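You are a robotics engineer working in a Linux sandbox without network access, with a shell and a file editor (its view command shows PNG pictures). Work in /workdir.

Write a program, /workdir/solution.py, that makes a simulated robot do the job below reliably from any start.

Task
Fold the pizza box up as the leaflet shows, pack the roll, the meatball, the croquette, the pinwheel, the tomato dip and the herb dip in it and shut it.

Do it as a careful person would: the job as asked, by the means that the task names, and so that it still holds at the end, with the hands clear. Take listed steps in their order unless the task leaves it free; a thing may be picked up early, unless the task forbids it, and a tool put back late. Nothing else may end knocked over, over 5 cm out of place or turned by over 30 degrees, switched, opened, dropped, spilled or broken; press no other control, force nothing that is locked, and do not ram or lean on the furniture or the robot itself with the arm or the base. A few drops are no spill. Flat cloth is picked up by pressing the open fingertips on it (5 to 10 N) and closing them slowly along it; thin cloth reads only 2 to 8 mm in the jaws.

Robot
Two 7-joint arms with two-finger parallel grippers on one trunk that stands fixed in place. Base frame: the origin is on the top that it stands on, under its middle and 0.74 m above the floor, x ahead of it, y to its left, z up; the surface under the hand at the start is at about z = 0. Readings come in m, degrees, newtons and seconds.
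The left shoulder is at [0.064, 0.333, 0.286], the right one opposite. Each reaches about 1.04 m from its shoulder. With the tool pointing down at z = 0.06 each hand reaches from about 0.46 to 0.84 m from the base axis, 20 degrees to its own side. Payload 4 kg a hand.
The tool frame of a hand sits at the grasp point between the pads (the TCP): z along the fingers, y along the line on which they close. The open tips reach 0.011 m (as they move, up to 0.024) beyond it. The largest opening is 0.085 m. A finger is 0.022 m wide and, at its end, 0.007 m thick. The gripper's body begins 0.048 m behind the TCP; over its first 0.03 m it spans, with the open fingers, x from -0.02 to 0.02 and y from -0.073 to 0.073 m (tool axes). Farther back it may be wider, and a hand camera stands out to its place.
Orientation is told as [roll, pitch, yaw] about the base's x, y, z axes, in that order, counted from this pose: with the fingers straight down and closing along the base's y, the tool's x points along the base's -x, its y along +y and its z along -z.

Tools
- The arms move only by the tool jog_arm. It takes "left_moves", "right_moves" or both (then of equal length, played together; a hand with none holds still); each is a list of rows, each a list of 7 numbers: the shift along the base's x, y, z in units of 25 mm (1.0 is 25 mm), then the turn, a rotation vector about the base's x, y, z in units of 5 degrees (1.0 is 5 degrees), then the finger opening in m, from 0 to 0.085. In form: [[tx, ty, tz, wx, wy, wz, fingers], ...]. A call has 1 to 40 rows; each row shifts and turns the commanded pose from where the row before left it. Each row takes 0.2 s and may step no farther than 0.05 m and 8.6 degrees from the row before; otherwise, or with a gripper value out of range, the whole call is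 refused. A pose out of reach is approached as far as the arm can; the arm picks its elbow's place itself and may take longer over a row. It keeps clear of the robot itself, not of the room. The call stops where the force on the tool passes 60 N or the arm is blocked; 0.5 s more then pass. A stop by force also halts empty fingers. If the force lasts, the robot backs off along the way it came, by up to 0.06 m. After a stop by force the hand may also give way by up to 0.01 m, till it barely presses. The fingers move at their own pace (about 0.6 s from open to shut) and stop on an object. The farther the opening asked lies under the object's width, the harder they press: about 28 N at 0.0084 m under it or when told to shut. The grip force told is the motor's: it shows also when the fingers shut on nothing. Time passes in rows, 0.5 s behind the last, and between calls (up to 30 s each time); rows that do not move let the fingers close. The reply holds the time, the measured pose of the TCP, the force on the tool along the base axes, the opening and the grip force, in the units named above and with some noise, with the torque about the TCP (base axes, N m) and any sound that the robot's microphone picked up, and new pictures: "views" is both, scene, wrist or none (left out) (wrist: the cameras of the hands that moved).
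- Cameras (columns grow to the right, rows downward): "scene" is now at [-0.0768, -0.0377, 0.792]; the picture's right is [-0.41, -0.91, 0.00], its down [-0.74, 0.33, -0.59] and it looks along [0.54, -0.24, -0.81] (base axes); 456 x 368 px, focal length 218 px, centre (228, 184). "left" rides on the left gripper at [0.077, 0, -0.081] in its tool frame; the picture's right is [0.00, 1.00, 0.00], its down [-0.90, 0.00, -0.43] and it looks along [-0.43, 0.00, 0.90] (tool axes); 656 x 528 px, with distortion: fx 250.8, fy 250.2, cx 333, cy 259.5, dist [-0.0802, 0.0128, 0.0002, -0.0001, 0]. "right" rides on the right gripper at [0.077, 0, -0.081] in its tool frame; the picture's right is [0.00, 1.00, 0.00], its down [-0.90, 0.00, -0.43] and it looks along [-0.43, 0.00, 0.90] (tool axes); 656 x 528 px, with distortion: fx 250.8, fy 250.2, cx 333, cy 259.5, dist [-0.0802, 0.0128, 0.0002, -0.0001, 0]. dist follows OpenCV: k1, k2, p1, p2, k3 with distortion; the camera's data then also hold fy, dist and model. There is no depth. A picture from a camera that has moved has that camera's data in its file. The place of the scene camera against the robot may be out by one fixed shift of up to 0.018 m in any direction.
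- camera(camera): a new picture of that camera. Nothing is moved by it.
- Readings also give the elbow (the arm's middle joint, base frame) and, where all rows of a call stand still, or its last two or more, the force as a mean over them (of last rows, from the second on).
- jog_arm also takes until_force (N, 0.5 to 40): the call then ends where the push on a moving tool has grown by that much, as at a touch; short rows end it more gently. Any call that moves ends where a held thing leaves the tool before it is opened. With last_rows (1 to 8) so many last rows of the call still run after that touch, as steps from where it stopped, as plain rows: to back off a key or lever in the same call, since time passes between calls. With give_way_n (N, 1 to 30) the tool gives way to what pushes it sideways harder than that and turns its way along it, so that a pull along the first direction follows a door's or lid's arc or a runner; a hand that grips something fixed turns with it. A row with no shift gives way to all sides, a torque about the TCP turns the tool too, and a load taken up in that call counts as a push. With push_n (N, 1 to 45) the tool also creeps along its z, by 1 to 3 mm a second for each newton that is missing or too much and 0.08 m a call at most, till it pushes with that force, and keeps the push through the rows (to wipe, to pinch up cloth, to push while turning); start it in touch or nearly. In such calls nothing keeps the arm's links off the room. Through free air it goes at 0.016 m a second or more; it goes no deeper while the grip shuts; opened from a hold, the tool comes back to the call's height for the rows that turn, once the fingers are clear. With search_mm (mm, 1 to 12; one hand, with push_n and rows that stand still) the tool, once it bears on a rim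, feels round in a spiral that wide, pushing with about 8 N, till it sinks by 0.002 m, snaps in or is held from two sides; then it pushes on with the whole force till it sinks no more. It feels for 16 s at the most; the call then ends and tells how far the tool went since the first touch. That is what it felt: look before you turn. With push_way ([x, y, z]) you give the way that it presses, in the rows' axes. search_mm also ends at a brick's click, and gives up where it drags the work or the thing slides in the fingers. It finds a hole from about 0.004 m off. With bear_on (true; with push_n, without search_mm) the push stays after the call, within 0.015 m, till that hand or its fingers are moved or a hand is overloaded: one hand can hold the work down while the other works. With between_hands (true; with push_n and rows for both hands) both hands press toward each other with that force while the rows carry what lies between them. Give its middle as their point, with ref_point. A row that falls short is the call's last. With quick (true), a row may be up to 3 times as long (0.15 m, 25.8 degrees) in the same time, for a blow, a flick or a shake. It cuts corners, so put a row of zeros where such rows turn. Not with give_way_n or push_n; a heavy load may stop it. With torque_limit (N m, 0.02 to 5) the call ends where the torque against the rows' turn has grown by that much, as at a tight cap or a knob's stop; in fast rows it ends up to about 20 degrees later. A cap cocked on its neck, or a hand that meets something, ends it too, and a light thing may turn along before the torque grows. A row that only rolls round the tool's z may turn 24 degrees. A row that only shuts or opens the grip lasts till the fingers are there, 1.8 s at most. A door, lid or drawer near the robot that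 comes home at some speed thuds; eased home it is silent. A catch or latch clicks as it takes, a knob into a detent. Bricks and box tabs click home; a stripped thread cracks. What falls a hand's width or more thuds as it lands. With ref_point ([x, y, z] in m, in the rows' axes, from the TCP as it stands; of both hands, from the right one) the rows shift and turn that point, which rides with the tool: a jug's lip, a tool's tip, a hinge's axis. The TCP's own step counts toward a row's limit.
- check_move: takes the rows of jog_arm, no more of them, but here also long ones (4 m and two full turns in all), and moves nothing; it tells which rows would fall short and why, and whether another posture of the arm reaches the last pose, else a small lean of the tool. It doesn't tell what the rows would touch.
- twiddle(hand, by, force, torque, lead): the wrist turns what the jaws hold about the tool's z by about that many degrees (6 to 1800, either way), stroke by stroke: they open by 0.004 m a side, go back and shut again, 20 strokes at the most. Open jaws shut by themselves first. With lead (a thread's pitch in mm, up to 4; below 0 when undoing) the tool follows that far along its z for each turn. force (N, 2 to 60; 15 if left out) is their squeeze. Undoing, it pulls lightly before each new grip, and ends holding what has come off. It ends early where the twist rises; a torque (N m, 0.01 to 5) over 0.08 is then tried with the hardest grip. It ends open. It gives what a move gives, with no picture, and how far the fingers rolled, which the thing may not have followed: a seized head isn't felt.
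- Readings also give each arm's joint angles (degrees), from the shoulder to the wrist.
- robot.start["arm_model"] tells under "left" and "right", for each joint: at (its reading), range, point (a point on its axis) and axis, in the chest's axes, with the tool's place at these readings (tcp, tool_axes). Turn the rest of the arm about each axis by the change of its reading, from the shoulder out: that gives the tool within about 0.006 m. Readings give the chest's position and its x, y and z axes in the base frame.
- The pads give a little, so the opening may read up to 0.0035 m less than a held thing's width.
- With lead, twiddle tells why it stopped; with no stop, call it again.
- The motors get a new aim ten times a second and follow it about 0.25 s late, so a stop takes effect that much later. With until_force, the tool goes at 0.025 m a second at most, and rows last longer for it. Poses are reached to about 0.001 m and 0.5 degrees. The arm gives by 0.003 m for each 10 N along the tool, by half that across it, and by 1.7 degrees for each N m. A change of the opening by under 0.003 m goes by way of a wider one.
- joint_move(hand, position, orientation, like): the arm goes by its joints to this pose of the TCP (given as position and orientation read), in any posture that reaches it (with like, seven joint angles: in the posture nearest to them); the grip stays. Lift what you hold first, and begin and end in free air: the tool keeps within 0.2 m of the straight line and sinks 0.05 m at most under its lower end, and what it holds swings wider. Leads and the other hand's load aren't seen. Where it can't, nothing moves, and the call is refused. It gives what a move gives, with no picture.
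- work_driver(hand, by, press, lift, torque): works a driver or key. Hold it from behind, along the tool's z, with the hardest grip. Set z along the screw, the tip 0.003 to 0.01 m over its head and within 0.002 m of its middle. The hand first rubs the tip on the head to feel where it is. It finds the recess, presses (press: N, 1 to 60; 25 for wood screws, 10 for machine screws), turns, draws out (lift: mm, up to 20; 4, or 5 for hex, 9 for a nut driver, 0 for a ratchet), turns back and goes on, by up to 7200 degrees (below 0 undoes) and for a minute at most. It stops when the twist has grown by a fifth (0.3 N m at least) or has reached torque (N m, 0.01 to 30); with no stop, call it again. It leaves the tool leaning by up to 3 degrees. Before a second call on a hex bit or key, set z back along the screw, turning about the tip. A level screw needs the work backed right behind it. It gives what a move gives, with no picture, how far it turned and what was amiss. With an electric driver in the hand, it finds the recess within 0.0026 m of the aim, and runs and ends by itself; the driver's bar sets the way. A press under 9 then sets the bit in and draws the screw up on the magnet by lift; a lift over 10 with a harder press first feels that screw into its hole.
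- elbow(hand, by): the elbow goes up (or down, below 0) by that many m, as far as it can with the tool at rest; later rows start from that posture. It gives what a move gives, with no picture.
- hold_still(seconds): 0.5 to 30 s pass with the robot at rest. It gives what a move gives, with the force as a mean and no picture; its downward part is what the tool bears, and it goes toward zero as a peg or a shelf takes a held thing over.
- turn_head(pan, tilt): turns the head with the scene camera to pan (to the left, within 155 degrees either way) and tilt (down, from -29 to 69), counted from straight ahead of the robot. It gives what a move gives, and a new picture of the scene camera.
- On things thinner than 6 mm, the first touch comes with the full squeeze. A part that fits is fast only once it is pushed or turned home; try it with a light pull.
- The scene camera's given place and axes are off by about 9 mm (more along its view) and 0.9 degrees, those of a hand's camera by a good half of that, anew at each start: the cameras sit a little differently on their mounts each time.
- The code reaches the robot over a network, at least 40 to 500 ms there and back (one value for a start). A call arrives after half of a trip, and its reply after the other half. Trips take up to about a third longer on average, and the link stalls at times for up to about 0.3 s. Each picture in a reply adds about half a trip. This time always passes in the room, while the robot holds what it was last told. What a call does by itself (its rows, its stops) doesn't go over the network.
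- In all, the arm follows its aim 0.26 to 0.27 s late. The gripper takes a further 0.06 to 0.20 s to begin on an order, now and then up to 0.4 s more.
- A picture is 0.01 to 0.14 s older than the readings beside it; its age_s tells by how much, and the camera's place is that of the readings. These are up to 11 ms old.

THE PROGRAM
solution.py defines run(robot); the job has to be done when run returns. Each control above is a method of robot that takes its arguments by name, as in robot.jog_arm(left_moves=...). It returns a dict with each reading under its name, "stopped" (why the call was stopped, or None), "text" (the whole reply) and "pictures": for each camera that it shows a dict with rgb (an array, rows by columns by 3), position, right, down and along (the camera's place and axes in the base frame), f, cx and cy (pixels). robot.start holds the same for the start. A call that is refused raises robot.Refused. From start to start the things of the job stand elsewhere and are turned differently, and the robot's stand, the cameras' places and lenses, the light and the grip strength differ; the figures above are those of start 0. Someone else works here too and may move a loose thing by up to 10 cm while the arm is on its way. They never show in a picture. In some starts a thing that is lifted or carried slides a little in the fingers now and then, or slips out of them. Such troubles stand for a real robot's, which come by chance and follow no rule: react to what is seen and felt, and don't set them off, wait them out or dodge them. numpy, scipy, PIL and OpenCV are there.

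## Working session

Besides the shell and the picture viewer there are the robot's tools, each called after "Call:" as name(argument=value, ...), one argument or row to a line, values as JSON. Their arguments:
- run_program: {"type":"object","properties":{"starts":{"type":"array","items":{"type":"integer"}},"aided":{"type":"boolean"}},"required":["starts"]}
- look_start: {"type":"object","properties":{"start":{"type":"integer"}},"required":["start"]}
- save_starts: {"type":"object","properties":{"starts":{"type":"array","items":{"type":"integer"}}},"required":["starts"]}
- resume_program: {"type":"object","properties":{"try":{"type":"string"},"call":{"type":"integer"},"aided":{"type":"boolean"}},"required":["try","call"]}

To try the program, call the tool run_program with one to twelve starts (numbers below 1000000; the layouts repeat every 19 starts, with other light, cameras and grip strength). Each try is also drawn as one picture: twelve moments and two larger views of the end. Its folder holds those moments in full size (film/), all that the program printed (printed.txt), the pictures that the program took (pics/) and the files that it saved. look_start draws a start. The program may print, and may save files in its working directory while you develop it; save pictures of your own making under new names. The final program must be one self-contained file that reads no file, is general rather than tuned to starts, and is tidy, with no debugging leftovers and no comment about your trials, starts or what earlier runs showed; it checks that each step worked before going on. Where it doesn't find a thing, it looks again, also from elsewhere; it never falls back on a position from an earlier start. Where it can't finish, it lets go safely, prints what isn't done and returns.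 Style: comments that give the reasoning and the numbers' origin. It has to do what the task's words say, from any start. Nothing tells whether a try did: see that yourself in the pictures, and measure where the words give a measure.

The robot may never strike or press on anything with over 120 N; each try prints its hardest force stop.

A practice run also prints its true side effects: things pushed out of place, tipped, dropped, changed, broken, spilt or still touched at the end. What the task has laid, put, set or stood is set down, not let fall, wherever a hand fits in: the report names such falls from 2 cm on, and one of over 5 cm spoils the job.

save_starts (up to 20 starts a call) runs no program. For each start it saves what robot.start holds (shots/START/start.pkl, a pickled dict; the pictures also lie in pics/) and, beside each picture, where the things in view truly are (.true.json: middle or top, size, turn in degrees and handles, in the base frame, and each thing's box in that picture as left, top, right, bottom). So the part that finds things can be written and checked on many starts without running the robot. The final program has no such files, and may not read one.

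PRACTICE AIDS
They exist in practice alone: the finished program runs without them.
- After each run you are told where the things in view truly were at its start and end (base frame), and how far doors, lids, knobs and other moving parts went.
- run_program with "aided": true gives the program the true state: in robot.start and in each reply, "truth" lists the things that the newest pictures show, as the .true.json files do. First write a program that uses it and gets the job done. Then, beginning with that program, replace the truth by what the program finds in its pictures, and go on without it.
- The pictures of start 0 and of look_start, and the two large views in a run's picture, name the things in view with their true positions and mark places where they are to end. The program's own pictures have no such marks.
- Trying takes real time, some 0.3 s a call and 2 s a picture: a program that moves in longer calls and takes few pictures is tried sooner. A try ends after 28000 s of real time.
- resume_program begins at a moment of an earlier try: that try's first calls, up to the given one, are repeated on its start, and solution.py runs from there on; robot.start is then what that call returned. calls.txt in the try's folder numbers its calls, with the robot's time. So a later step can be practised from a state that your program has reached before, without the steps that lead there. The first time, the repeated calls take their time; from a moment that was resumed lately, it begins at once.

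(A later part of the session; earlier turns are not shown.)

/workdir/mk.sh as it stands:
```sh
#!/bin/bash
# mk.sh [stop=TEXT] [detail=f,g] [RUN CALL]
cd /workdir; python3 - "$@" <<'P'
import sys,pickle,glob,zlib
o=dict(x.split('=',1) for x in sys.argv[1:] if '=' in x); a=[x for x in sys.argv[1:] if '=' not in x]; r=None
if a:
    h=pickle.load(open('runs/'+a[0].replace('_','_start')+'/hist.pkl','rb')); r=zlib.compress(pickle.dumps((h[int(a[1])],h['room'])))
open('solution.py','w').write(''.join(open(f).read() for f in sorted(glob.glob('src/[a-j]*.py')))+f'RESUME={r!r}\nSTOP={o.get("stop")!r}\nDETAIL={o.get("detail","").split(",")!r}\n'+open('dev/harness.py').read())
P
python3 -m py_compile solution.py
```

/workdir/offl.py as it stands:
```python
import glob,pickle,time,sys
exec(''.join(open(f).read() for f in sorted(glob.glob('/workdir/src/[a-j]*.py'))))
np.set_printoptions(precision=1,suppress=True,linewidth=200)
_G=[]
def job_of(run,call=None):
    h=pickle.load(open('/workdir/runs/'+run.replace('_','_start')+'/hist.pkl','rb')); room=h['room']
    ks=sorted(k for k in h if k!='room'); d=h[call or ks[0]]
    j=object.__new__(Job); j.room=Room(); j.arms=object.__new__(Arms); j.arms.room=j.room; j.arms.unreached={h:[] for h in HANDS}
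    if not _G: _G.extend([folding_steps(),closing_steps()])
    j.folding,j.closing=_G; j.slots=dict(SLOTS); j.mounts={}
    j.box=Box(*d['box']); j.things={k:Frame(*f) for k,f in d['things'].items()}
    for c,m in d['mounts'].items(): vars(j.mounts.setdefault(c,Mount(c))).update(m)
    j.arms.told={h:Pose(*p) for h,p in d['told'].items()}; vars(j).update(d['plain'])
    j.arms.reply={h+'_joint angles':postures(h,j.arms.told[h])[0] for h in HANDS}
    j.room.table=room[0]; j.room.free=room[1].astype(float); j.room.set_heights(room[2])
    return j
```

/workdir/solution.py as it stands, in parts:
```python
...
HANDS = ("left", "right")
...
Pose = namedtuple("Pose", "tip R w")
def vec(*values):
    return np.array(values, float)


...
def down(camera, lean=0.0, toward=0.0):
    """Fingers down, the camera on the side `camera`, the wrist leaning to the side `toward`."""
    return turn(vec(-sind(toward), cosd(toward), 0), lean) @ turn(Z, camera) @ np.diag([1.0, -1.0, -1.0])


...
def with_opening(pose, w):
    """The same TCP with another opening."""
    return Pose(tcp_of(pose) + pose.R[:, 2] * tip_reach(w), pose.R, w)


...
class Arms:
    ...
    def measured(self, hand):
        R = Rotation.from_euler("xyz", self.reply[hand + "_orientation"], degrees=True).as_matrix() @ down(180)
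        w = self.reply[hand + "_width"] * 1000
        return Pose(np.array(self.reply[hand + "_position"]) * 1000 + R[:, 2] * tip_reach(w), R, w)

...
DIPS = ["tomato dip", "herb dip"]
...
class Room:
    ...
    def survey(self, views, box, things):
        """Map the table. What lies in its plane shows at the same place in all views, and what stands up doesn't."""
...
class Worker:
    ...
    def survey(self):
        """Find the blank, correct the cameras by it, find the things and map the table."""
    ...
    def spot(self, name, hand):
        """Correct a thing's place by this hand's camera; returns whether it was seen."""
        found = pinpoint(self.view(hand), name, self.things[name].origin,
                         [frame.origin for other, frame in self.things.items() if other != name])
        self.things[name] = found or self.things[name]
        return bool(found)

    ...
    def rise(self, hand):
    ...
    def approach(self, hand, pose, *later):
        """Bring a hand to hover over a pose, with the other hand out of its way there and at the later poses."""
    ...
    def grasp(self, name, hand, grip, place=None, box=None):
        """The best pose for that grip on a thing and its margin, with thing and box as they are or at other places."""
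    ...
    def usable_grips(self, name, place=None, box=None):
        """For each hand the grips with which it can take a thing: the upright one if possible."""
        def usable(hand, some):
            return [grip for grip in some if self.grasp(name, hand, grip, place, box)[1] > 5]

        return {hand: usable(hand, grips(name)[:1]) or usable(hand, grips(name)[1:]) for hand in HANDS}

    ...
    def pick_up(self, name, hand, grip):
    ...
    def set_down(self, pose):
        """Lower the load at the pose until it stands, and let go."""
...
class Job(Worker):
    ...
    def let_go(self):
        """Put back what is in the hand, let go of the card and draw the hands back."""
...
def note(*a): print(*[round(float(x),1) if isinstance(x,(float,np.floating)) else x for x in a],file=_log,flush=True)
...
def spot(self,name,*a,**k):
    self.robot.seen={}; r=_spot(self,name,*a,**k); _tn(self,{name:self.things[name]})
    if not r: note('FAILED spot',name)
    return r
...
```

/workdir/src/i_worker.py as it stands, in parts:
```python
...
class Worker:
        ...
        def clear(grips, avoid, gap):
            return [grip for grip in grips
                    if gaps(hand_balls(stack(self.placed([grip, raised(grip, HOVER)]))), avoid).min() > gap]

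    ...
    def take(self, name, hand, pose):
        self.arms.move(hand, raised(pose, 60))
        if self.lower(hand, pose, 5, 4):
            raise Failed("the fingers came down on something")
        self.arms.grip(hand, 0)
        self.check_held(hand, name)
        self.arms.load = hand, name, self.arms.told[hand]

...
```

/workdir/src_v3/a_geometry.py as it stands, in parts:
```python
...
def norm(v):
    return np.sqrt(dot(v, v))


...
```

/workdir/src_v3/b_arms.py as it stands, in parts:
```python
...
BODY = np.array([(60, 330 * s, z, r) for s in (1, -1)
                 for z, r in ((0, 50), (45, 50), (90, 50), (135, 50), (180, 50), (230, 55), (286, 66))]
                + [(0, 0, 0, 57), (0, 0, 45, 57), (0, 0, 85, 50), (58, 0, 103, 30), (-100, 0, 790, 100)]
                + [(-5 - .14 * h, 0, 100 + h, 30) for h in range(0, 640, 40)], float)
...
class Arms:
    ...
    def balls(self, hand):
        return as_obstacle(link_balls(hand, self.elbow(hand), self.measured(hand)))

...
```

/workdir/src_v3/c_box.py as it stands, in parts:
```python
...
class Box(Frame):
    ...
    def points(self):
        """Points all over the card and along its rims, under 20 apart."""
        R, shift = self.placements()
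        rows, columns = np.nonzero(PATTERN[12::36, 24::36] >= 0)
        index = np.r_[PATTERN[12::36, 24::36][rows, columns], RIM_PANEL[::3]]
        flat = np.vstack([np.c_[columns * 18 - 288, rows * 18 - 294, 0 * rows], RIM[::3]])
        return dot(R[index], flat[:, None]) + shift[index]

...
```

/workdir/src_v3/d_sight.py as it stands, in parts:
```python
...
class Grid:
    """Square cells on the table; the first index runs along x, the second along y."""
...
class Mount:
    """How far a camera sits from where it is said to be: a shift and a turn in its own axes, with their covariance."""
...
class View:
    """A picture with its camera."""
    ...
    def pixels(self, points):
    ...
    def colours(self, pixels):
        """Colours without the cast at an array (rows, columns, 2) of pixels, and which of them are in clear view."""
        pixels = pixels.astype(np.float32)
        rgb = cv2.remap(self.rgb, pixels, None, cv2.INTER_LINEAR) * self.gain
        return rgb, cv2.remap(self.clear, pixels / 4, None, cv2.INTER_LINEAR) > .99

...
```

```bash
cd /workdir && cat > dev/lay.py <<'EOF'
def _lay(j,name,k):
    def on_rim(middle,R): return Pose(middle+12*R[:,2],R,0.0)
    opts=[]
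    for hand,cam in itertools.product(HANDS,(0,180)):
        b,m1=j.grasp(name,hand,on_rim(vec(0,0,28),down(cam,-35)))
        for yaw in range(0,360,30):
            a,m2=j.grasp(name,hand,on_rim(vec(12,0,25),down(cam,40)),yaws=[yaw])
            if min(m1,m2)>5: opts.append((hand,b,a))
    if not opts: note('FAILED no lay'); return False
    hand,b,a=opts[np.random.default_rng(k).integers(len(opts))]
    j.approach(hand,b); j.take(name,hand,b); j.approach(hand,with_opening(a,0)); j.set_down(a); return True
_fl=find_lying
def find_lying(v,name,p):
    r=_fl(v,name,p); note('LYING',name,r and (r.origin,r.yaw)); return r
def _work(j):
    j.survey(); j.hover=90
    for k in range(2):
        for name in DIPS:
            try:
                u=[(h,g) for h,gs in j.usable_grips(name).items() for g in gs]
                if not u: continue
                hand,grip=u[0]
                j.approach(hand,j.grasp(name,hand,grip)[0]); j.spot(name,hand)
                if not _lay(j,name,k): continue
                u=[(h,g) for h,gs in j.usable_grips(name).items() for g in gs]; hand,grip=u[0]
                j.pick_up(name,hand,grip); note('PICKED',name,j.arms.measured(hand).w); p=j.arms.told[hand]; j.rise(hand); j.set_down(p)
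            except Failed as e:
                note('FAILED',e); j.let_go()
Job.work=_work
EOF
./mk.sh && cat dev/lay.py >> solution.py && python -m py_compile solution.py
```

```text
(no output)
```

Call:
run_program(
  starts=[300,301,302,303,304,306],
  aided=true,
)

```text
start 300: the program ran to its end; ended at 1005 s after 361 calls; force stops 0; side effects: none; picture: runs/089_start300/film.png
truly, at the start (base frame, m): pizza box middle [0.23, -0.211, 0.002], turned 74.0 degrees; roll middle [0.228, -0.501, 0.019], turned 177.0 degrees; pizza box inside top [0.229, -0.211, 0.003], turned 74.0 degrees; meatball middle [0.23, -0.573, 0.019], turned 177.0 degrees; croquette middle [0.308, -0.498, 0.017], turned 177.0 degrees; pinwheel middle [0.31, -0.57, 0.014], turned 177.0 degrees; tomato dip middle [0.17, 0.015, 0.015], turned -39.0 degrees; herb dip middle [0.327, -0.024, 0.015], turned -41.0 degrees; pizza box right front ear middle [0.356, -0.126, 0.002], turned to 0.0 degrees (shut 90.0, open 0.0); baking tray middle [0.269, -0.536, 0.006], turned -88.0 degrees; pizza box inner wall middle [0.368, -0.25, 0.002], turned to 0.0 degrees (shut 90.0, open 0.0); pin wheel middle [0.3, 0.11, 0.006], turned -79.0 degrees; pizza box wall top middle [0.346, -0.244, 0.002], turned to -0.0 degrees (shut 90.0, open 0.0); pizza box right side middle [0.262, -0.099, 0.002], turned to 0.0 degrees (shut 90.0, open 0.0); pizza box front wall middle [0.323, -0.238, 0.002], turned to -0.0 degrees (shut 90.0, open 0.0); pizza box leaflet middle [0.054, -0.686, 0.133], turned 91.0 degrees
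truly, at the end (base frame, m): pizza box middle [0.23, -0.211, 0.002], turned 74.0 degrees; roll middle [0.228, -0.501, 0.019], turned 177.0 degrees; pizza box inside top [0.229, -0.211, 0.003], turned 74.0 degrees; meatball middle [0.23, -0.573, 0.019], turned 177.0 degrees; croquette middle [0.308, -0.498, 0.017], turned 177.0 degrees; pinwheel middle [0.31, -0.57, 0.014], turned 177.0 degrees; tomato dip middle [0.164, 0.007, 0.015], turned -9.0 degrees; herb dip middle [0.327, -0.024, 0.021], turned -62.0 degrees; pizza box right side middle [0.262, -0.099, 0.002], turned to 0.0 degrees (shut 90.0, open 0.0); pizza box right front ear middle [0.356, -0.126, 0.002], turned to 0.0 degrees (shut 90.0, open 0.0); pin wheel middle [0.3, 0.11, 0.006], turned -79.0 degrees; pizza box right back ear middle [0.169, -0.073, 0.002], turned to 0.0 degrees (shut 90.0, open 0.0); pin wheel middle [0.21, 0.11, 0.006], turned -57.0 degrees; pizza box front wall middle [0.323, -0.238, 0.002], turned to -0.0 degrees (shut 90.0, open 0.0); pin wheel middle [0.3, 0.2, 0.006], turned -90.0 degrees; pizza box wall top middle [0.346, -0.244, 0.002], turned to -0.0 degrees (shut 90.0, open 0.0)
truly, parts that move: pizza box right front ear turns from 90 (shut) to 0 (open) degrees: 0 at the start, 0 to 0 on the way, 0 at the end; pizza box inner wall turns from 90 (shut) to 0 (open) degrees: 0 at the start, 0 to 0 on the way, 0 at the end; pizza box wall top turns from 90 (shut) to 0 (open) degrees: -0 at the start, -0 to -0 on the way, -0 at the end; pizza box right side turns from 90 (shut) to 0 (open) degrees: 0 at the start, 0 to 0 on the way, 0 at the end; pizza box front wall turns from 90 (shut) to 0 (open) degrees: -0 at the start, -0 to -0 on the way, -0 at the end; pizza box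 left front ear turns from 90 (shut) to 0 (open) degrees: 0 at the start, 0 to 0 on the way, 0 at the end; pizza box left side turns from 90 (shut) to 0 (open) degrees: 0 at the start, 0 to 0 on the way, 0 at the end; pizza box right back ear turns from 90 (shut) to 0 (open) degrees: 0 at the start, 0 to 0 on the way, 0 at the end

start 301: the program ran to its end; ended at 972 s after 322 calls; force stops 0; side effects: none; picture: runs/089_start301/film.png
truly, at the start (base frame, m): pizza box middle [0.23, 0.364, 0.002], turned -92.0 degrees; roll middle [0.124, 0.724, 0.019], turned 132.0 degrees; pizza box inside top [0.232, 0.364, 0.003], turned -92.0 degrees; meatball middle [0.075, 0.671, 0.019], turned 132.0 degrees; croquette middle [0.183, 0.669, 0.017], turned 132.0 degrees; pinwheel middle [0.134, 0.616, 0.014], turned 132.0 degrees; tomato dip middle [0.089, 0.146, 0.015], turned -128.0 degrees; herb dip middle [0.365, 0.163, 0.015], turned -24.0 degrees; pin wheel middle [0.28, -0.01, 0.006], turned 145.0 degrees; pin wheel middle [0.28, -0.1, 0.006], turned 134.0 degrees; pin wheel middle [0.19, -0.01, 0.006], turned 123.0 degrees; pizza box right back ear middle [0.322, 0.244, 0.002], turned to 0.0 degrees (shut 90.0, open 0.0); pizza box right lid wing middle [0.417, 0.25, 0.002], turned to 0.0 degrees (shut 90.0, open 0.0); baking tray middle [0.129, 0.67, 0.006], turned -133.0 degrees; pin wheel middle [0.19, -0.1, 0.006], turned 112.0 degrees; pizza box right side middle [0.226, 0.247, 0.002], turned to 0.0 degrees (shut 90.0, open 0.0)
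truly, at the end (base frame, m): pizza box middle [0.23, 0.364, 0.002], turned -92.0 degrees; roll middle [0.124, 0.724, 0.019], turned 132.0 degrees; pizza box inside top [0.232, 0.364, 0.003], turned -92.0 degrees; meatball middle [0.075, 0.671, 0.019], turned 132.0 degrees; croquette middle [0.183, 0.669, 0.017], turned 132.0 degrees; tomato dip middle [0.03, 0.139, 0.015], turned -121.0 degrees; herb dip middle [0.363, 0.159, 0.015], turned 123.0 degrees; pizza box right back ear middle [0.322, 0.244, 0.002], turned to 0.0 degrees (shut 90.0, open 0.0); pin wheel middle [0.19, -0.01, 0.006], turned 123.0 degrees; pizza box right lid wing middle [0.417, 0.25, 0.002], turned to 0.0 degrees (shut 90.0, open 0.0); pin wheel middle [0.28, -0.01, 0.006], turned 145.0 degrees; pin wheel middle [0.19, -0.1, 0.006], turned 112.0 degrees; pin wheel middle [0.28, -0.1, 0.006], turned 134.0 degrees; pin wheel middle [0.1, -0.01, 0.006], turned 101.0 degrees; pizza box right side middle [0.226, 0.247, 0.002], turned to 0.0 degrees (shut 90.0, open 0.0); pin wheel middle [0.1, -0.1, 0.006], turned 90.0 degrees
truly, parts that move: pizza box right back ear turns from 90 (shut) to 0 (open) degrees: 0 at the start, 0 to 0 on the way, 0 at the end; pizza box right lid wing turns from 90 (shut) to 0 (open) degrees: 0 at the start, 0 to 0 on the way, 0 at the end; pizza box right side turns from 90 (shut) to 0 (open) degrees: 0 at the start, 0 to 0 on the way, 0 at the end; pizza box left front ear turns from 90 (shut) to 0 (open) degrees: 0 at the start, 0 to 0 on the way, 0 at the end; pizza box left back ear turns from 90 (shut) to 0 (open) degrees: 0 at the start, 0 to 0 on the way, 0 at the end; pizza box back wall turns from 90 (shut) to 0 (open) degrees: -0 at the start, -0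 to -0 on the way, -0 at the end; pizza box left lid wing turns from 90 (shut) to 0 (open) degrees: 0 at the start, 0 to 0 on the way, 0 at the end; pizza box lid turns from 90 (shut) to 0 (open) degrees: 0 at the start, 0 to 0 on the way, 0 at the end

start 302: the program ran to its end; ended at 517 s after 175 calls; force stops 0; side effects: none; picture: runs/089_start302/film.png
truly, at the start (base frame, m): pizza box middle [0.24, -0.305, 0.002], turned 121.0 degrees; roll middle [0.349, -0.678, 0.019], turned -20.0 degrees; pizza box inside top [0.239, -0.306, 0.003], turned 121.0 degrees; meatball middle [0.367, -0.609, 0.019], turned -20.0 degrees; croquette middle [0.271, -0.658, 0.017], turned -20.0 degrees; pinwheel middle [0.29, -0.588, 0.014], turned -20.0 degrees; tomato dip middle [0.362, -0.007, 0.015], turned 10.0 degrees; herb dip middle [0.12, -0.059, 0.015], turned 151.0 degrees; pizza box leaflet middle [-0.071, -0.66, 0.133], turned 105.0 degrees; baking tray middle [0.319, -0.633, 0.006], turned 75.0 degrees; pizza box left lid wing middle [0.131, -0.495, 0.002], turned to 0.0 degrees (shut 90.0, open 0.0); pizza box left back ear middle [0.217, -0.454, 0.002], turned to 0.0 degrees (shut 90.0, open 0.0); pizza box inner wall middle [0.363, -0.232, 0.002], turned to 0.0 degrees (shut 90.0, open 0.0); pizza box wall top middle [0.343, -0.243, 0.002], turned to -0.0 degrees (shut 90.0, open 0.0); pizza box right front ear middle [0.265, -0.155, 0.002], turned to 0.0 degrees (shut 90.0, open 0.0); pizza box front wall middle [0.323, -0.255, 0.002], turned to -0.0 degrees (shut 90.0, open 0.0)
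truly, at the end (base frame, m): pizza box middle [0.24, -0.305, 0.002], turned 121.0 degrees; roll middle [0.349, -0.678, 0.019], turned -20.0 degrees; pizza box inside top [0.239, -0.306, 0.003], turned 121.0 degrees; meatball middle [0.367, -0.609, 0.019], turned -20.0 degrees; croquette middle [0.271, -0.658, 0.017], turned -20.0 degrees; pinwheel middle [0.29, -0.588, 0.014], turned -20.0 degrees; tomato dip middle [0.365, 0.066, 0.015], turned 44.0 degrees; herb dip middle [0.113, -0.055, 0.021], turned 91.0 degrees; pizza box right side middle [0.18, -0.205, 0.002], turned to 0.0 degrees (shut 90.0, open 0.0); pizza box right front ear middle [0.265, -0.155, 0.002], turned to 0.0 degrees (shut 90.0, open 0.0); pizza box right back ear middle [0.098, -0.254, 0.002], turned to 0.0 degrees (shut 90.0, open 0.0); pin wheel middle [0.12, 0.11, 0.006], turned -35.0 degrees; pin wheel middle [0.21, 0.11, 0.006], turned -57.0 degrees; pizza box inner wall middle [0.363, -0.232, 0.002], turned to 0.0 degrees (shut 90.0, open 0.0); pizza box wall top middle [0.343, -0.243, 0.002], turned to -0.0 degrees (shut 90.0, open 0.0); pizza box front wall middle [0.323, -0.255, 0.002], turned to -0.0 degrees (shut 90.0, open 0.0)
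truly, parts that move: pizza box left lid wing turns from 90 (shut) to 0 (open) degrees: 0 at the start, 0 to 0 on the way, 0 at the end; pizza box left back ear turns from 90 (shut) to 0 (open) degrees: 0 at the start, 0 to 0 on the way, 0 at the end; pizza box inner wall turns from 90 (shut) to 0 (open) degrees: 0 at the start, 0 to 0 on the way, 0 at the end; pizza box wall top turns from 90 (shut) to 0 (open) degrees: -0 at the start, -0 to -0 on the way, -0 at the end; pizza box right front ear turns from 90 (shut) to 0 (open) degrees: 0 at the start, 0 to 0 on the way, 0 at the end; pizza box front wall turns from 90 (shut) to 0 (open) degrees: -0 at the start, -0 to -0 on the way, -0 at the end; pizza box left side turns from 90 (shut) to 0 (open) degrees: 0 at the start, 0 to 0 on the way, 0 at the end; pizza box left front ear turns from 90 (shut) to 0 (open) degrees: 0 at the start, 0 to 0 on the way, 0 at the end

start 303: the program ran to its end; ended at 791 s after 276 calls; force stops 0; side effects: none; picture: runs/089_start303/film.png
truly, at the start (base frame, m): pizza box middle [0.215, -0.147, 0.002], turned -71.0 degrees; roll middle [0.181, 0.205, 0.019], turned -102.0 degrees; pizza box inside top [0.217, -0.146, 0.003], turned -71.0 degrees; meatball middle [0.252, 0.197, 0.019], turned -102.0 degrees; croquette middle [0.19, 0.285, 0.017], turned -102.0 degrees; pinwheel middle [0.261, 0.276, 0.014], turned -102.0 degrees; tomato dip middle [0.295, -0.363, 0.015], turned 159.0 degrees; herb dip middle [0.192, -0.42, 0.015], turned 108.0 degrees; pizza box leaflet middle [0.468, 0.262, 0.133], turned -80.0 degrees; pizza box right lid wing middle [0.431, -0.186, 0.002], turned to 0.0 degrees (shut 90.0, open 0.0); pizza box right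 back ear middle [0.344, -0.226, 0.002], turned to 0.0 degrees (shut 90.0, open 0.0); pizza box lid middle [0.393, -0.086, 0.002], turned to 0.0 degrees (shut 90.0, open 0.0); pizza box lid flap middle [0.476, -0.057, 0.002], turned to 0.0 degrees (shut 90.0, open 0.0); pizza box left lid wing middle [0.361, 0.016, 0.002], turned to 0.0 degrees (shut 90.0, open 0.0); pizza box back wall middle [0.307, -0.115, 0.002], turned to -0.0 degrees (shut 90.0, open 0.0); pizza box right side middle [0.253, -0.257, 0.002], turned to 0.0 degrees (shut 90.0, open 0.0)
truly, at the end (base frame, m): pizza box middle [0.215, -0.147, 0.002], turned -71.0 degrees; roll middle [0.181, 0.205, 0.019], turned -102.0 degrees; pizza box inside top [0.217, -0.146, 0.003], turned -71.0 degrees; meatball middle [0.252, 0.197, 0.019], turned -102.0 degrees; croquette middle [0.19, 0.285, 0.017], turned -102.0 degrees; tomato dip middle [0.306, -0.371, 0.015], turned 79.0 degrees; herb dip middle [0.203, -0.393, 0.015], turned 74.0 degrees; pizza box right front ear middle [0.16, -0.289, 0.002], turned to 0.0 degrees (shut 90.0, open 0.0); pin wheel middle [0.19, -0.51, 0.006], turned 123.0 degrees; pin wheel middle [0.28, -0.51, 0.006], turned 145.0 degrees; pizza box right side middle [0.253, -0.257, 0.002], turned to 0.0 degrees (shut 90.0, open 0.0); pin wheel middle [0.1, -0.51, 0.006], turned 101.0 degrees; docker frame middle [0.2, -0.826, 0.103], turned -90.0 degrees; pin wheel middle [0.19, -0.6, 0.006], turned 112.0 degrees; pizza box right back ear middle [0.344, -0.226, 0.002], turned to 0.0 degrees (shut 90.0, open 0.0); pin wheel middle [0.28, -0.6, 0.006], turned 134.0 degrees
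truly, parts that move: pizza box right lid wing turns from 90 (shut) to 0 (open) degrees: 0 at the start, 0 to 0 on the way, 0 at the end; pizza box right back ear turns from 90 (shut) to 0 (open) degrees: 0 at the start, 0 to 0 on the way, 0 at the end; pizza box lid turns from 90 (shut) to 0 (open) degrees: 0 at the start, 0 to 0 on the way, 0 at the end; pizza box lid flap turns from 90 (shut) to 0 (open) degrees: 0 at the start, 0 to 0 on the way, 0 at the end; pizza box left lid wing turns from 90 (shut) to 0 (open) degrees: 0 at the start, 0 to 0 on the way, 0 at the end; pizza box back wall turns from 90 (shut) to 0 (open) degrees: -0 at the start, -0 to -0 on the way, -0 at the end; pizza box right side turns from 90 (shut) to 0 (open) degrees: 0 at the start, 0 to 0 on the way, 0 at the end; pizza box left back ear turns from 90 (shut) to 0 (open) degrees: 0 at the start, 0 to 0 on the way, 0 at the end

start 304: the program ran to its end; ended at 814 s after 272 calls; force stops 0; side effects: none; picture: runs/089_start304/film.png
truly, at the start (base frame, m): pizza box middle [0.235, -0.25, 0.002], turned 81.0 degrees; roll middle [0.266, -0.54, 0.019], turned 39.0 degrees; pizza box inside top [0.233, -0.25, 0.003], turned 81.0 degrees; meatball middle [0.216, -0.488, 0.019], turned 39.0 degrees; croquette middle [0.208, -0.596, 0.017], turned 39.0 degrees; pinwheel middle [0.158, -0.544, 0.014], turned 39.0 degrees; tomato dip middle [0.379, -0.023, 0.015], turned 41.0 degrees; herb dip middle [0.228, -0.03, 0.015], turned -113.0 degrees; baking tray middle [0.212, -0.542, 0.006], turned 134.0 degrees; pizza box leaflet middle [-0.082, -0.623, 0.133], turned 100.0 degrees; pizza box right front ear middle [0.35, -0.15, 0.002], turned to 0.0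 degrees (shut 90.0, open 0.0); pin wheel middle [0.3, 0.11, 0.006], turned -79.0 degrees; pizza box inner wall middle [0.376, -0.272, 0.002], turned to 0.0 degrees (shut 90.0, open 0.0); pizza box right side middle [0.253, -0.135, 0.002], turned to 0.0 degrees (shut 90.0, open 0.0); pizza box wall top middle [0.354, -0.269, 0.002], turned to -0.0 degrees (shut 90.0, open 0.0); pin wheel middle [0.3, 0.2, 0.006], turned -90.0 degrees
truly, at the end (base frame, m): pizza box middle [0.235, -0.25, 0.002], turned 81.0 degrees; roll middle [0.266, -0.54, 0.019], turned 39.0 degrees; pizza box inside top [0.233, -0.25, 0.003], turned 81.0 degrees; meatball middle [0.216, -0.488, 0.019], turned 39.0 degrees; croquette middle [0.208, -0.596, 0.017], turned 39.0 degrees; pinwheel middle [0.158, -0.544, 0.014], turned 39.0 degrees; tomato dip middle [0.376, -0.032, 0.021], turned 127.0 degrees; herb dip middle [0.252, -0.012, 0.015], turned -168.0 degrees; pizza box right side middle [0.253, -0.135, 0.002], turned to 0.0 degrees (shut 90.0, open 0.0); pin wheel middle [0.21, 0.11, 0.006], turned -57.0 degrees; pin wheel middle [0.3, 0.11, 0.006], turned -79.0 degrees; pizza box right back ear middle [0.158, -0.121, 0.002], turned to 0.0 degrees (shut 90.0, open 0.0); pizza box right front ear middle [0.35, -0.15, 0.002], turned to 0.0 degrees (shut 90.0, open 0.0); pin wheel middle [0.12, 0.11, 0.006], turned -35.0 degrees; pin wheel middle [0.21, 0.2, 0.006], turned -68.0 degrees; pizza box right lid wing middle [0.063, -0.115, 0.002], turned to 0.0 degrees (shut 90.0, open 0.0)
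truly, parts that move: pizza box right front ear turns from 90 (shut) to 0 (open) degrees: 0 at the start, 0 to 0 on the way, 0 at the end; pizza box inner wall turns from 90 (shut) to 0 (open) degrees: 0 at the start, 0 to 0 on the way, 0 at the end; pizza box right side turns from 90 (shut) to 0 (open) degrees: 0 at the start, 0 to 0 on the way, 0 at the end; pizza box wall top turns from 90 (shut) to 0 (open) degrees: -0 at the start, -0 to -0 on the way, -0 at the end; pizza box left front ear turns from 90 (shut) to 0 (open) degrees: 0 at the start, 0 to 0 on the way, 0 at the end; pizza box left side turns from 90 (shut) to 0 (open) degrees: 0 at the start, 0 to 0 on the way, 0 at the end; pizza box front wall turns from 90 (shut) to 0 (open) degrees: -0 at the start, -0 to -0 on the way, -0 at the end; pizza box right back ear turns from 90 (shut) to 0 (open) degrees: 0 at the start, 0 to 0 on the way, 0 at the end

start 306: the program ran to its end; ended at 299 s after 118 calls; force stops 0; side effects: none; picture: runs/089_start306/film.png
truly, at the start (base frame, m): pizza box middle [0.213, -0.285, 0.002], turned 90.0 degrees; roll middle [0.28, -0.537, 0.019], turned 58.0 degrees; pizza box inside top [0.212, -0.285, 0.003], turned 90.0 degrees; meatball middle [0.216, -0.504, 0.019], turned 58.0 degrees; croquette middle [0.243, -0.608, 0.017], turned 58.0 degrees; pinwheel middle [0.179, -0.575, 0.014], turned 58.0 degrees; tomato dip middle [0.261, 0.013, 0.015], turned 116.0 degrees; herb dip middle [0.225, -0.075, 0.015], turned -49.0 degrees; pizza box leaflet middle [-0.082, -0.653, 0.133], turned 90.0 degrees; baking tray middle [0.229, -0.556, 0.006], turned 153.0 degrees; pizza box left side middle [0.214, -0.401, 0.002], turned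 to 0.0 degrees (shut 90.0, open 0.0); pizza box left back ear middle [0.118, -0.401, 0.002], turned to 0.0 degrees (shut 90.0, open 0.0); pin wheel middle [0.3, 0.11, 0.006], turned -79.0 degrees; pizza box right front ear middle [0.312, -0.168, 0.002], turned to 0.0 degrees (shut 90.0, open 0.0); pizza box left front ear middle [0.312, -0.401, 0.002], turned to 0.0 degrees (shut 90.0, open 0.0); pizza box left lid wing middle [0.023, -0.392, 0.002], turned to 0.0 degrees (shut 90.0, open 0.0)
truly, at the end (base frame, m): pizza box middle [0.213, -0.285, 0.002], turned 90.0 degrees; roll middle [0.28, -0.537, 0.019], turned 58.0 degrees; pizza box inside top [0.212, -0.285, 0.003], turned 90.0 degrees; meatball middle [0.216, -0.504, 0.019], turned 58.0 degrees; tomato dip middle [0.224, 0.018, 0.021], turned 5.0 degrees; herb dip middle [0.232, -0.111, 0.015], turned 124.0 degrees; pizza box right side middle [0.213, -0.168, 0.002], turned to 0.0 degrees (shut 90.0, open 0.0); pizza box right front ear middle [0.312, -0.168, 0.002], turned to 0.0 degrees (shut 90.0, open 0.0); pizza box right back ear middle [0.117, -0.168, 0.002], turned to 0.0 degrees (shut 90.0, open 0.0); pizza box front wall middle [0.31, -0.285, 0.002], turned to -0.0 degrees (shut 90.0, open 0.0); pizza box wall top middle [0.334, -0.285, 0.002], turned to -0.0 degrees (shut 90.0, open 0.0); pizza box back wall middle [0.117, -0.285, 0.002], turned to -0.0 degrees (shut 90.0, open 0.0); pizza box inner wall middle [0.357, -0.285, 0.002], turned to 0.0 degrees (shut 90.0, open 0.0); pizza box right lid wing middle [0.023, -0.178, 0.002], turned to 0.0 degrees (shut 90.0, open 0.0); pin wheel middle [0.21, 0.11, 0.006], turned -57.0 degrees; pin wheel middle [0.3, 0.11, 0.006], turned -79.0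 degrees
truly, parts that move: pizza box left side turns from 90 (shut) to 0 (open) degrees: 0 at the start, 0 to 0 on the way, 0 at the end; pizza box left back ear turns from 90 (shut) to 0 (open) degrees: 0 at the start, 0 to 0 on the way, 0 at the end; pizza box right front ear turns from 90 (shut) to 0 (open) degrees: 0 at the start, 0 to 0 on the way, 0 at the end; pizza box left front ear turns from 90 (shut) to 0 (open) degrees: 0 at the start, 0 to 0 on the way, 0 at the end; pizza box left lid wing turns from 90 (shut) to 0 (open) degrees: 0 at the start, 0 to 0 on the way, 0 at the end; pizza box wall top turns from 90 (shut) to 0 (open) degrees: -0 at the start, -0 to -0 on the way, -0 at the end; pizza box inner wall turns from 90 (shut) to 0 (open) degrees: 0 at the start, 0 to 0 on the way, 0 at the end; pizza box front wall turns from 90 (shut) to 0 (open) degrees: -0 at the start, -0 to -0 on the way, -0 at the end
```

```bash
cd /workdir && for s in 300 301 302 303 304 306; do echo "## $s"; sed -n '/== survey/,$p' runs/089_start$s/log.txt | grep -E "^(T#|FAILED [^s]|LYING|PICKED|EXC)" | grep -v "rol(" | sed 's/array//; s/ z0\.0..//; s/  */ /g' | cut -c1-70 | tr '\n' ';'; echo; done; python t39.py 089 | sed 's/np.float64//g; s/array//; s/  */ /g' | awk '{print}' | cut -c10-120
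```

```text
## 300
T#33 tom(170,15)e0.4;T#51 tom(175,15)e2.8 tilt80;T#87 tom(169,14)e4.2 tilt80;LYING tomato dip (([171.3, 13.7, 0. ]), 0);T#106 tom(172,18)e0.7;T#108 tom(170,19)e2.0;PICKED tomato dip 48.3;T#121 her(327,-23)e1.3;T#141 her(331,-23)e1.3 tilt80;T#177 her(327,-22)e3.5 tilt80;LYING herb dip (([328. , -22.5, 0. ]), -4);T#194 her(328,-19)e0.6;T#196 her(328,-19)e0.6;PICKED herb dip 48.8;T#208 tom(170,20)e1.5;T#230 tom(174,20)e21.6 tilt80;T#268 tom(166,-0)e4.6 tilt80;LYING tomato dip (([169.2, -0.5, 0. ]), -12);T#285 tom(164,7)e1.4;PICKED tomato dip 48.0;T#297 her(329,-19)e0.7;T#317 her(326,-21)e5.3 tilt80;T#352 her(331,-22)e4.1 tilt80;PICKED herb dip 43.1;
## 301
T#35 tom(90,146)e0.7;FAILED the tomato dip is not between the fingers;T#47 her(365,164)e0.8;T#67 her(361,162)e7.4 tilt80;T#100 her(365,169)e3.8 tilt80;LYING herb dip (([363.3, 168.8, 0. ]), -152);T#121 her(362,165)e1.5;T#123 her(361,165)e0.8;PICKED herb dip 49.0;T#136 tom(33,148)e0.7;T#158 tom(36,146)e4.9 tilt80;T#195 tom(44,135)e12.6 tilt80;LYING tomato dip (([ 30.8, 142.6, 0. ]), -32);T#221 tom(30,140)e0.2;T#223 tom(30,140)e0.2;PICKED tomato dip 48.7;T#237 her(362,165)e0.8;T#257 her(360,169)e2.1 tilt80;T#290 her(363,163)e4.9 tilt80;LYING herb dip (([362.3, 164.5, 0. ]), 120);T#311 her(363,158)e1.0;T#313 her(363,158)e1.0;PICKED herb dip 48.5;
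## 302
T#33 tom(361,-7)e0.8;T#53 tom(359,-3)e10.5 tilt80;T#89 tom(369,-1)e0.8 tilt80;LYING tomato dip (([370.9, -3.3, 0. ]), 116);T#108 tom(366,-5)e1.4;T#110 tom(366,-5)e1.4;FAILED the tomato dip is not between the fingers;T#120 her(119,-58)e1.4;T#140 her(114,-58)e6.2 tilt80;T#144 her(117,-79)e21.1 tilt80;T#146 her(118,-80)e22.0 tilt80;FAILED the herb dip is not between the fingers;T#156 tom(366,-5)e71.4;FAILED the tomato dip is not between the fingers;T#168 her(110,-80)e24.9 tilt80;FAILED the fingers came down on something;
## 303
T#35 tom(296,-363)e0.6;T#53 tom(296,-359)e9.1 tilt80;T#88 tom(304,-369)e7.4 tilt80;LYING tomato dip (([ 302.7, -367.7, 0. ]), 80);T#109 tom(302,-368)e1.1;T#111 tom(302,-368)e1.1;PICKED tomato dip 48.9;T#128 her(192,-420)e0.5;T#144 her(198,-407)e12.2 tilt80;T#146 her(198,-405)e14.0 tilt80;PICKED herb dip 48.7;T#158 tom(302,-367)e1.8;T#176 tom(302,-362)e4.1 tilt80;T#214 tom(305,-373)e7.5 tilt80;LYING tomato dip (([ 303.5, -370.3, 0. ]), 84);T#234 tom(307,-372)e0.4;PICKED tomato dip 48.9;T#251 her(196,-403)e15.3 tilt80;T#267 her(202,-393)e0.5;PICKED herb dip 49.0;
## 304
T#33 tom(379,-23)e0.3;T#50 tom(379,-18)e1.5 tilt80;T#86 tom(379,-23)e2.7 tilt80;LYING tomato dip (([380.4, -22.9, 0. ]), 88);T#103 tom(377,-28)e1.0;PICKED tomato dip 48.8;T#115 her(226,-29)e2.1;T#131 her(230,-31)e30.1 tilt80;T#167 her(235,-11)e9.2 tilt80;PICKED herb dip 50.5;T#179 tom(378,-27)e0.5;T#197 tom(374,-30)e5.7 tilt80;T#231 tom(379,-33)e1.2 tilt80;PICKED tomato dip 45.9;T#243 her(240,-14)e7.8 tilt80;T#263 her(251,-12)e1.2 tilt180;PICKED herb dip 43.6;
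## 306
T#33 tom(262,12)e1.2;FAILED a move was stopped: stopped (right hand): the held thing left t;T#47 her(225,-76)e0.7;T#68 her(230,-94)e8.6 tilt80;T#70 her(234,-95)e4.5 tilt80;PICKED herb dip 49.5;T#82 tom(218,19)e5.2 tilt80;FAILED the tomato dip is not between the fingers;T#93 her(231,-104)e7.3 tilt80;T#109 her(232,-111)e0.9;PICKED herb dip 48.3;
300 51 tomato dip 80 -113.0 (([-3.3, 0.6, 0. ]), 0) ((1.38), (3.35), 1306)
300 87 tomato dip 80 -113.0 (([-2.1, 0.6, 0. ]), 0) ((1.6), (3.13), 1292)
300 88 tomato dip 80 -113.0 (([-2. , 0.6, 0. ]), 0) ((1.61), (3.2), 1286)
300 108 tomato dip 0 8.0 (([ 1.8, -1. , 0. ]), 164) ((1.74), (1.86), 1190)
300 141 herb dip 80 -51.0 (([-3.7, -0.8, 0. ]), 4) ((1.31), (3.29), 1211)
300 177 herb dip 80 -51.0 (([-2.2, -0.4, 0. ]), -4) ((1.52), (2.55), 1172)
300 178 herb dip 80 -51.0 (([-2.1, -0.4, 0. ]), -4) ((1.63), (2.55), 1163)
300 194 herb dip 0 -137.0 (([-0.5, -3.3, 0. ]), 164) ((1.45), (1.98), 956)
300 196 herb dip 0 -137.0 (([ 0.8, -1.4, 0. ]), 156) ((0.92), (1.54), 1004)
300 230 tomato dip 80 -102.0 (([-3.6, 0.5, 0. ]), -8) ((1.21), (3.3), 1188)
300 268 tomato dip 80 -102.0 (([-2. , 0.5, 0. ]), -12) ((1.76), (3.31), 1214)
300 269 tomato dip 80 -102.0 (([-2.1, 0.5, 0. ]), -8) ((1.73), (3.25), 1203)
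300 317 herb dip 80 -61.0 (([2.1, 2.2, 0. ]), -148) ((1.19), (3.21), 1009)
300 352 herb dip 80 -61.0 (([-0.3, 0.5, 0. ]), -148) ((0.73), (1.83), 1303)
301 67 herb dip 80 -6.0 (([3.5, 0.3, 0. ]), -152) ((1.09), (3.16), 1302)
301 100 herb dip 80 -6.0 (([ 2.4, -0.1, 0. ]), -152) ((0.79), (1.38), 1181)
301 101 herb dip 80 -6.0 (([ 2.2, -0.2, 0. ]), -152) ((0.9), (1.41), 1161)
301 158 tomato dip 80 53.0 (([-2. , 0.3, 0. ]), -32) ((1.37), (3.57), 1325)
301 195 tomato dip 80 53.0 (([-1.6, 0.4, 0. ]), -32) ((1.47), (3.58), 1343)
301 196 tomato dip 80 53.0 (([-1.7, 0.5, 0. ]), -32) ((1.44), (3.59), 1334)
301 257 herb dip 80 -159.0 (([ 2.4, -1.1, 0. ]), 120) ((1.48), (3.3), 1045)
301 290 herb dip 80 -159.0 (([ 1.6, -2.5, 0. ]), 120) ((1.06), (3.42), 1028)
301 291 herb dip 80 -159.0 (([ 1.6, -2.5, 0. ]), 120) ((1.06), (3.43), 1028)
302 53 tomato dip 80 -162.0 (([ 2.5, -5.3, 0. ]), 116) ((1.56), (2.73), 998)
302 89 tomato dip 80 -162.0 (([ 1.9, -3.1, 0. ]), 116) ((1.44), (2.85), 1078)
302 90 tomato dip 80 -162.0 (([ 1.7, -3.1, 0. ]), 116) ((1.3), (2.92), 1074)
302 140 herb dip 80 111.0 (([-2.8, -0.1, 0. ]), 32) ((1.08), (2.88), 1260)
302 144 herb dip 80 111.0 (([-3.2, -2.1, 0. ]), 32) ((1.1), (3.22), 1172)
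302 146 herb dip 80 111.0 (([-3. , -1.9, 0. ]), 32) ((1.11), (3.18), 1230)
302 168 herb dip 80 91.0 (([-4.9, -3.4, 0. ]), 16) ((1.44), (3.07), 1118)
303 53 tomato dip 80 -13.0 (([-1.9, -6.1, 0. ]), 80) ((1.66), (3.04), 1054)
303 88 tomato dip 80 -13.0 (([-1.4, -5.8, 0. ]), 80) ((1.54), (3.13), 1025)
303 89 tomato dip 80 -13.0 (([-1.4, -5.8, 0. ]), 80) ((1.5), (3.12), 1032)
303 144 herb dip 80 -49.0 (([-0.4, 0.4, 0. ]), 64) ((0.64), (2.64), 1455)
303 146 herb dip 80 -49.0 (([-0.4, 0.6, 0. ]), 64) ((0.64), (2.68), 1501)
303 176 tomato dip 80 -172.0 None ((1.5), (1.5), 938)
303 214 tomato dip 80 -172.0 (([-1.3, -5.4, 0. ]), 88) ((1.47), (3.1), 1068)
303 215 tomato dip 80 -172.0 (([-1.3, -5.5, 0. ]), 88) ((1.46), (3.1), 1061)
303 251 herb dip 80 -58.0 (([0.6, 0.1, 0. ]), 64) ((0.48), (2.34), 1512)
303 267 herb dip 0 74.0 (([ 4.7, -0.2, 0. ]), 80) ((1.71), (2.41), 917)
304 50 tomato dip 80 177.0 (([ 2. , -4.7, 0. ]), 96) ((1.48), (2.78), 1083)
304 86 tomato dip 80 177.0 (([ 1.1, -2.6, 0. ]), 88) ((1.1), (2.5), 1195)
304 87 tomato dip 80 177.0 (([ 1.2, -3.1, 0. ]), 92) ((1.4), (2.56), 1188)
304 103 tomato dip 0 -32.0 (([5.9, 1.3, 0. ]), 176) ((1.5), (1.78), 956)
304 115 herb dip 0 -113.0 (([ 5.2, -0.9, 0. ]), 156) ((1.3), (1.58), 812)
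304 131 herb dip 80 45.0 (([-2.2, 2.2, 0. ]), -16) ((1.27), (2.93), 988)
304 167 herb dip 80 45.0 (([-1.2, 0.7, 0. ]), -16) ((1.65), (3.29), 1037)
304 197 tomato dip 80 125.0 (([2. , 1.6, 0. ]), -148) ((1.18), (3.32), 1022)
304 231 tomato dip 80 125.0 None ((2.14), (2.14), 1061)
304 243 herb dip 80 47.0 (([-1.8, 0.4, 0. ]), -12) ((1.61), (3.14), 1034)
304 263 herb dip 180 -168.0 None ((1.18), (1.18), 1682)
306 68 herb dip 80 26.0 (([-2.4, -1.4, 0. ]), 20) ((1.13), (3.23), 1367)
306 70 herb dip 80 26.0 (([-2.4, -1.4, 0. ]), 20) ((1.28), (3.15), 1354)
306 93 herb dip 80 69.0 (([-2.7, -0.5, 0. ]), 20) ((1.23), (3.22), 1325)
```

```bash
cd /workdir && cat > t40.py <<'EOF'
from offl import *
import os
out=[]
for run in ['089','088','078']:
  for dd in sorted(glob.glob(f'runs/{run}*')):
    f=open(dd+'/views.pkl','rb'); h=pickle.load(open(dd+'/hist.pkl','rb')); k=min(k for k in h if k!='room'); last=-9
    while True:
        try: d=pickle.load(f)
        except EOFError: break
        if 'n' not in d or d['name']=='scene' or d['n']<k: continue
        r=d['reply']; p=np.array(r[d['name']+'_position'])*1000
        for t in d['truth'] or []:
            if t['name'] in DIPS and norm((np.array(t['centre'])*1000-p)[:2])<35 and p[2]>70 and t['centre'][2]<.03 and r[d['name']+'_width']>.06 and d['n']>last+2:
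                last=d['n']; out.append((dd[-3:],d['n'],d['cam'],r,h[k]['mounts'][d['name']],t))
pickle.dump(out,open('dips.pkl','wb')); print(len(out),sum(o[5].get('tilt',0)>8 for o in out))
EOF
python t40.py; cat > dl.py <<'EOF'
from offl import *
def samples():
    for s,n,cam,r,m,t in pickle.load(open('dips.pkl','rb')):
        cam=dict(cam,rgb=cv2.imdecode(cam['rgb'],1)[...,::-1])
        a=object.__new__(Arms); a.reply=r; a.told={x:a.measured(x) for x in HANDS}
        M=Mount('left'); vars(M).update(m)
        c=np.array(t['centre'])*1000; c[2]=0
        yield s,n,View(cam,M,np.vstack([BODY]+[a.balls(x) for x in HANDS])),t,c
EOF
cat > t41.py <<'EOF'
from dl import *
T=[]
for s,n,v,t,c in samples():
    g=Grid(c-50,c+50,.75); rgb,clear=v.colours(v.pixels(g.points(22))); a=np.clip(rgb*(.5+.5*clear[...,None]),0,255).astype(np.uint8)[:133,:133,::-1].copy()
    cv2.putText(a,f'{s} {n}',(2,12),0,.4,(0,255,255),1); T.append((t.get('tilt',0)<8,a))
T=[a for _,a in sorted(T,key=lambda x:x[0])][:84]
cv2.imwrite('v1.png',np.vstack([np.hstack(T[i:i+12]) for i in range(0,84,12)]))
EOF
python t41.py
```

```text
139 38
```

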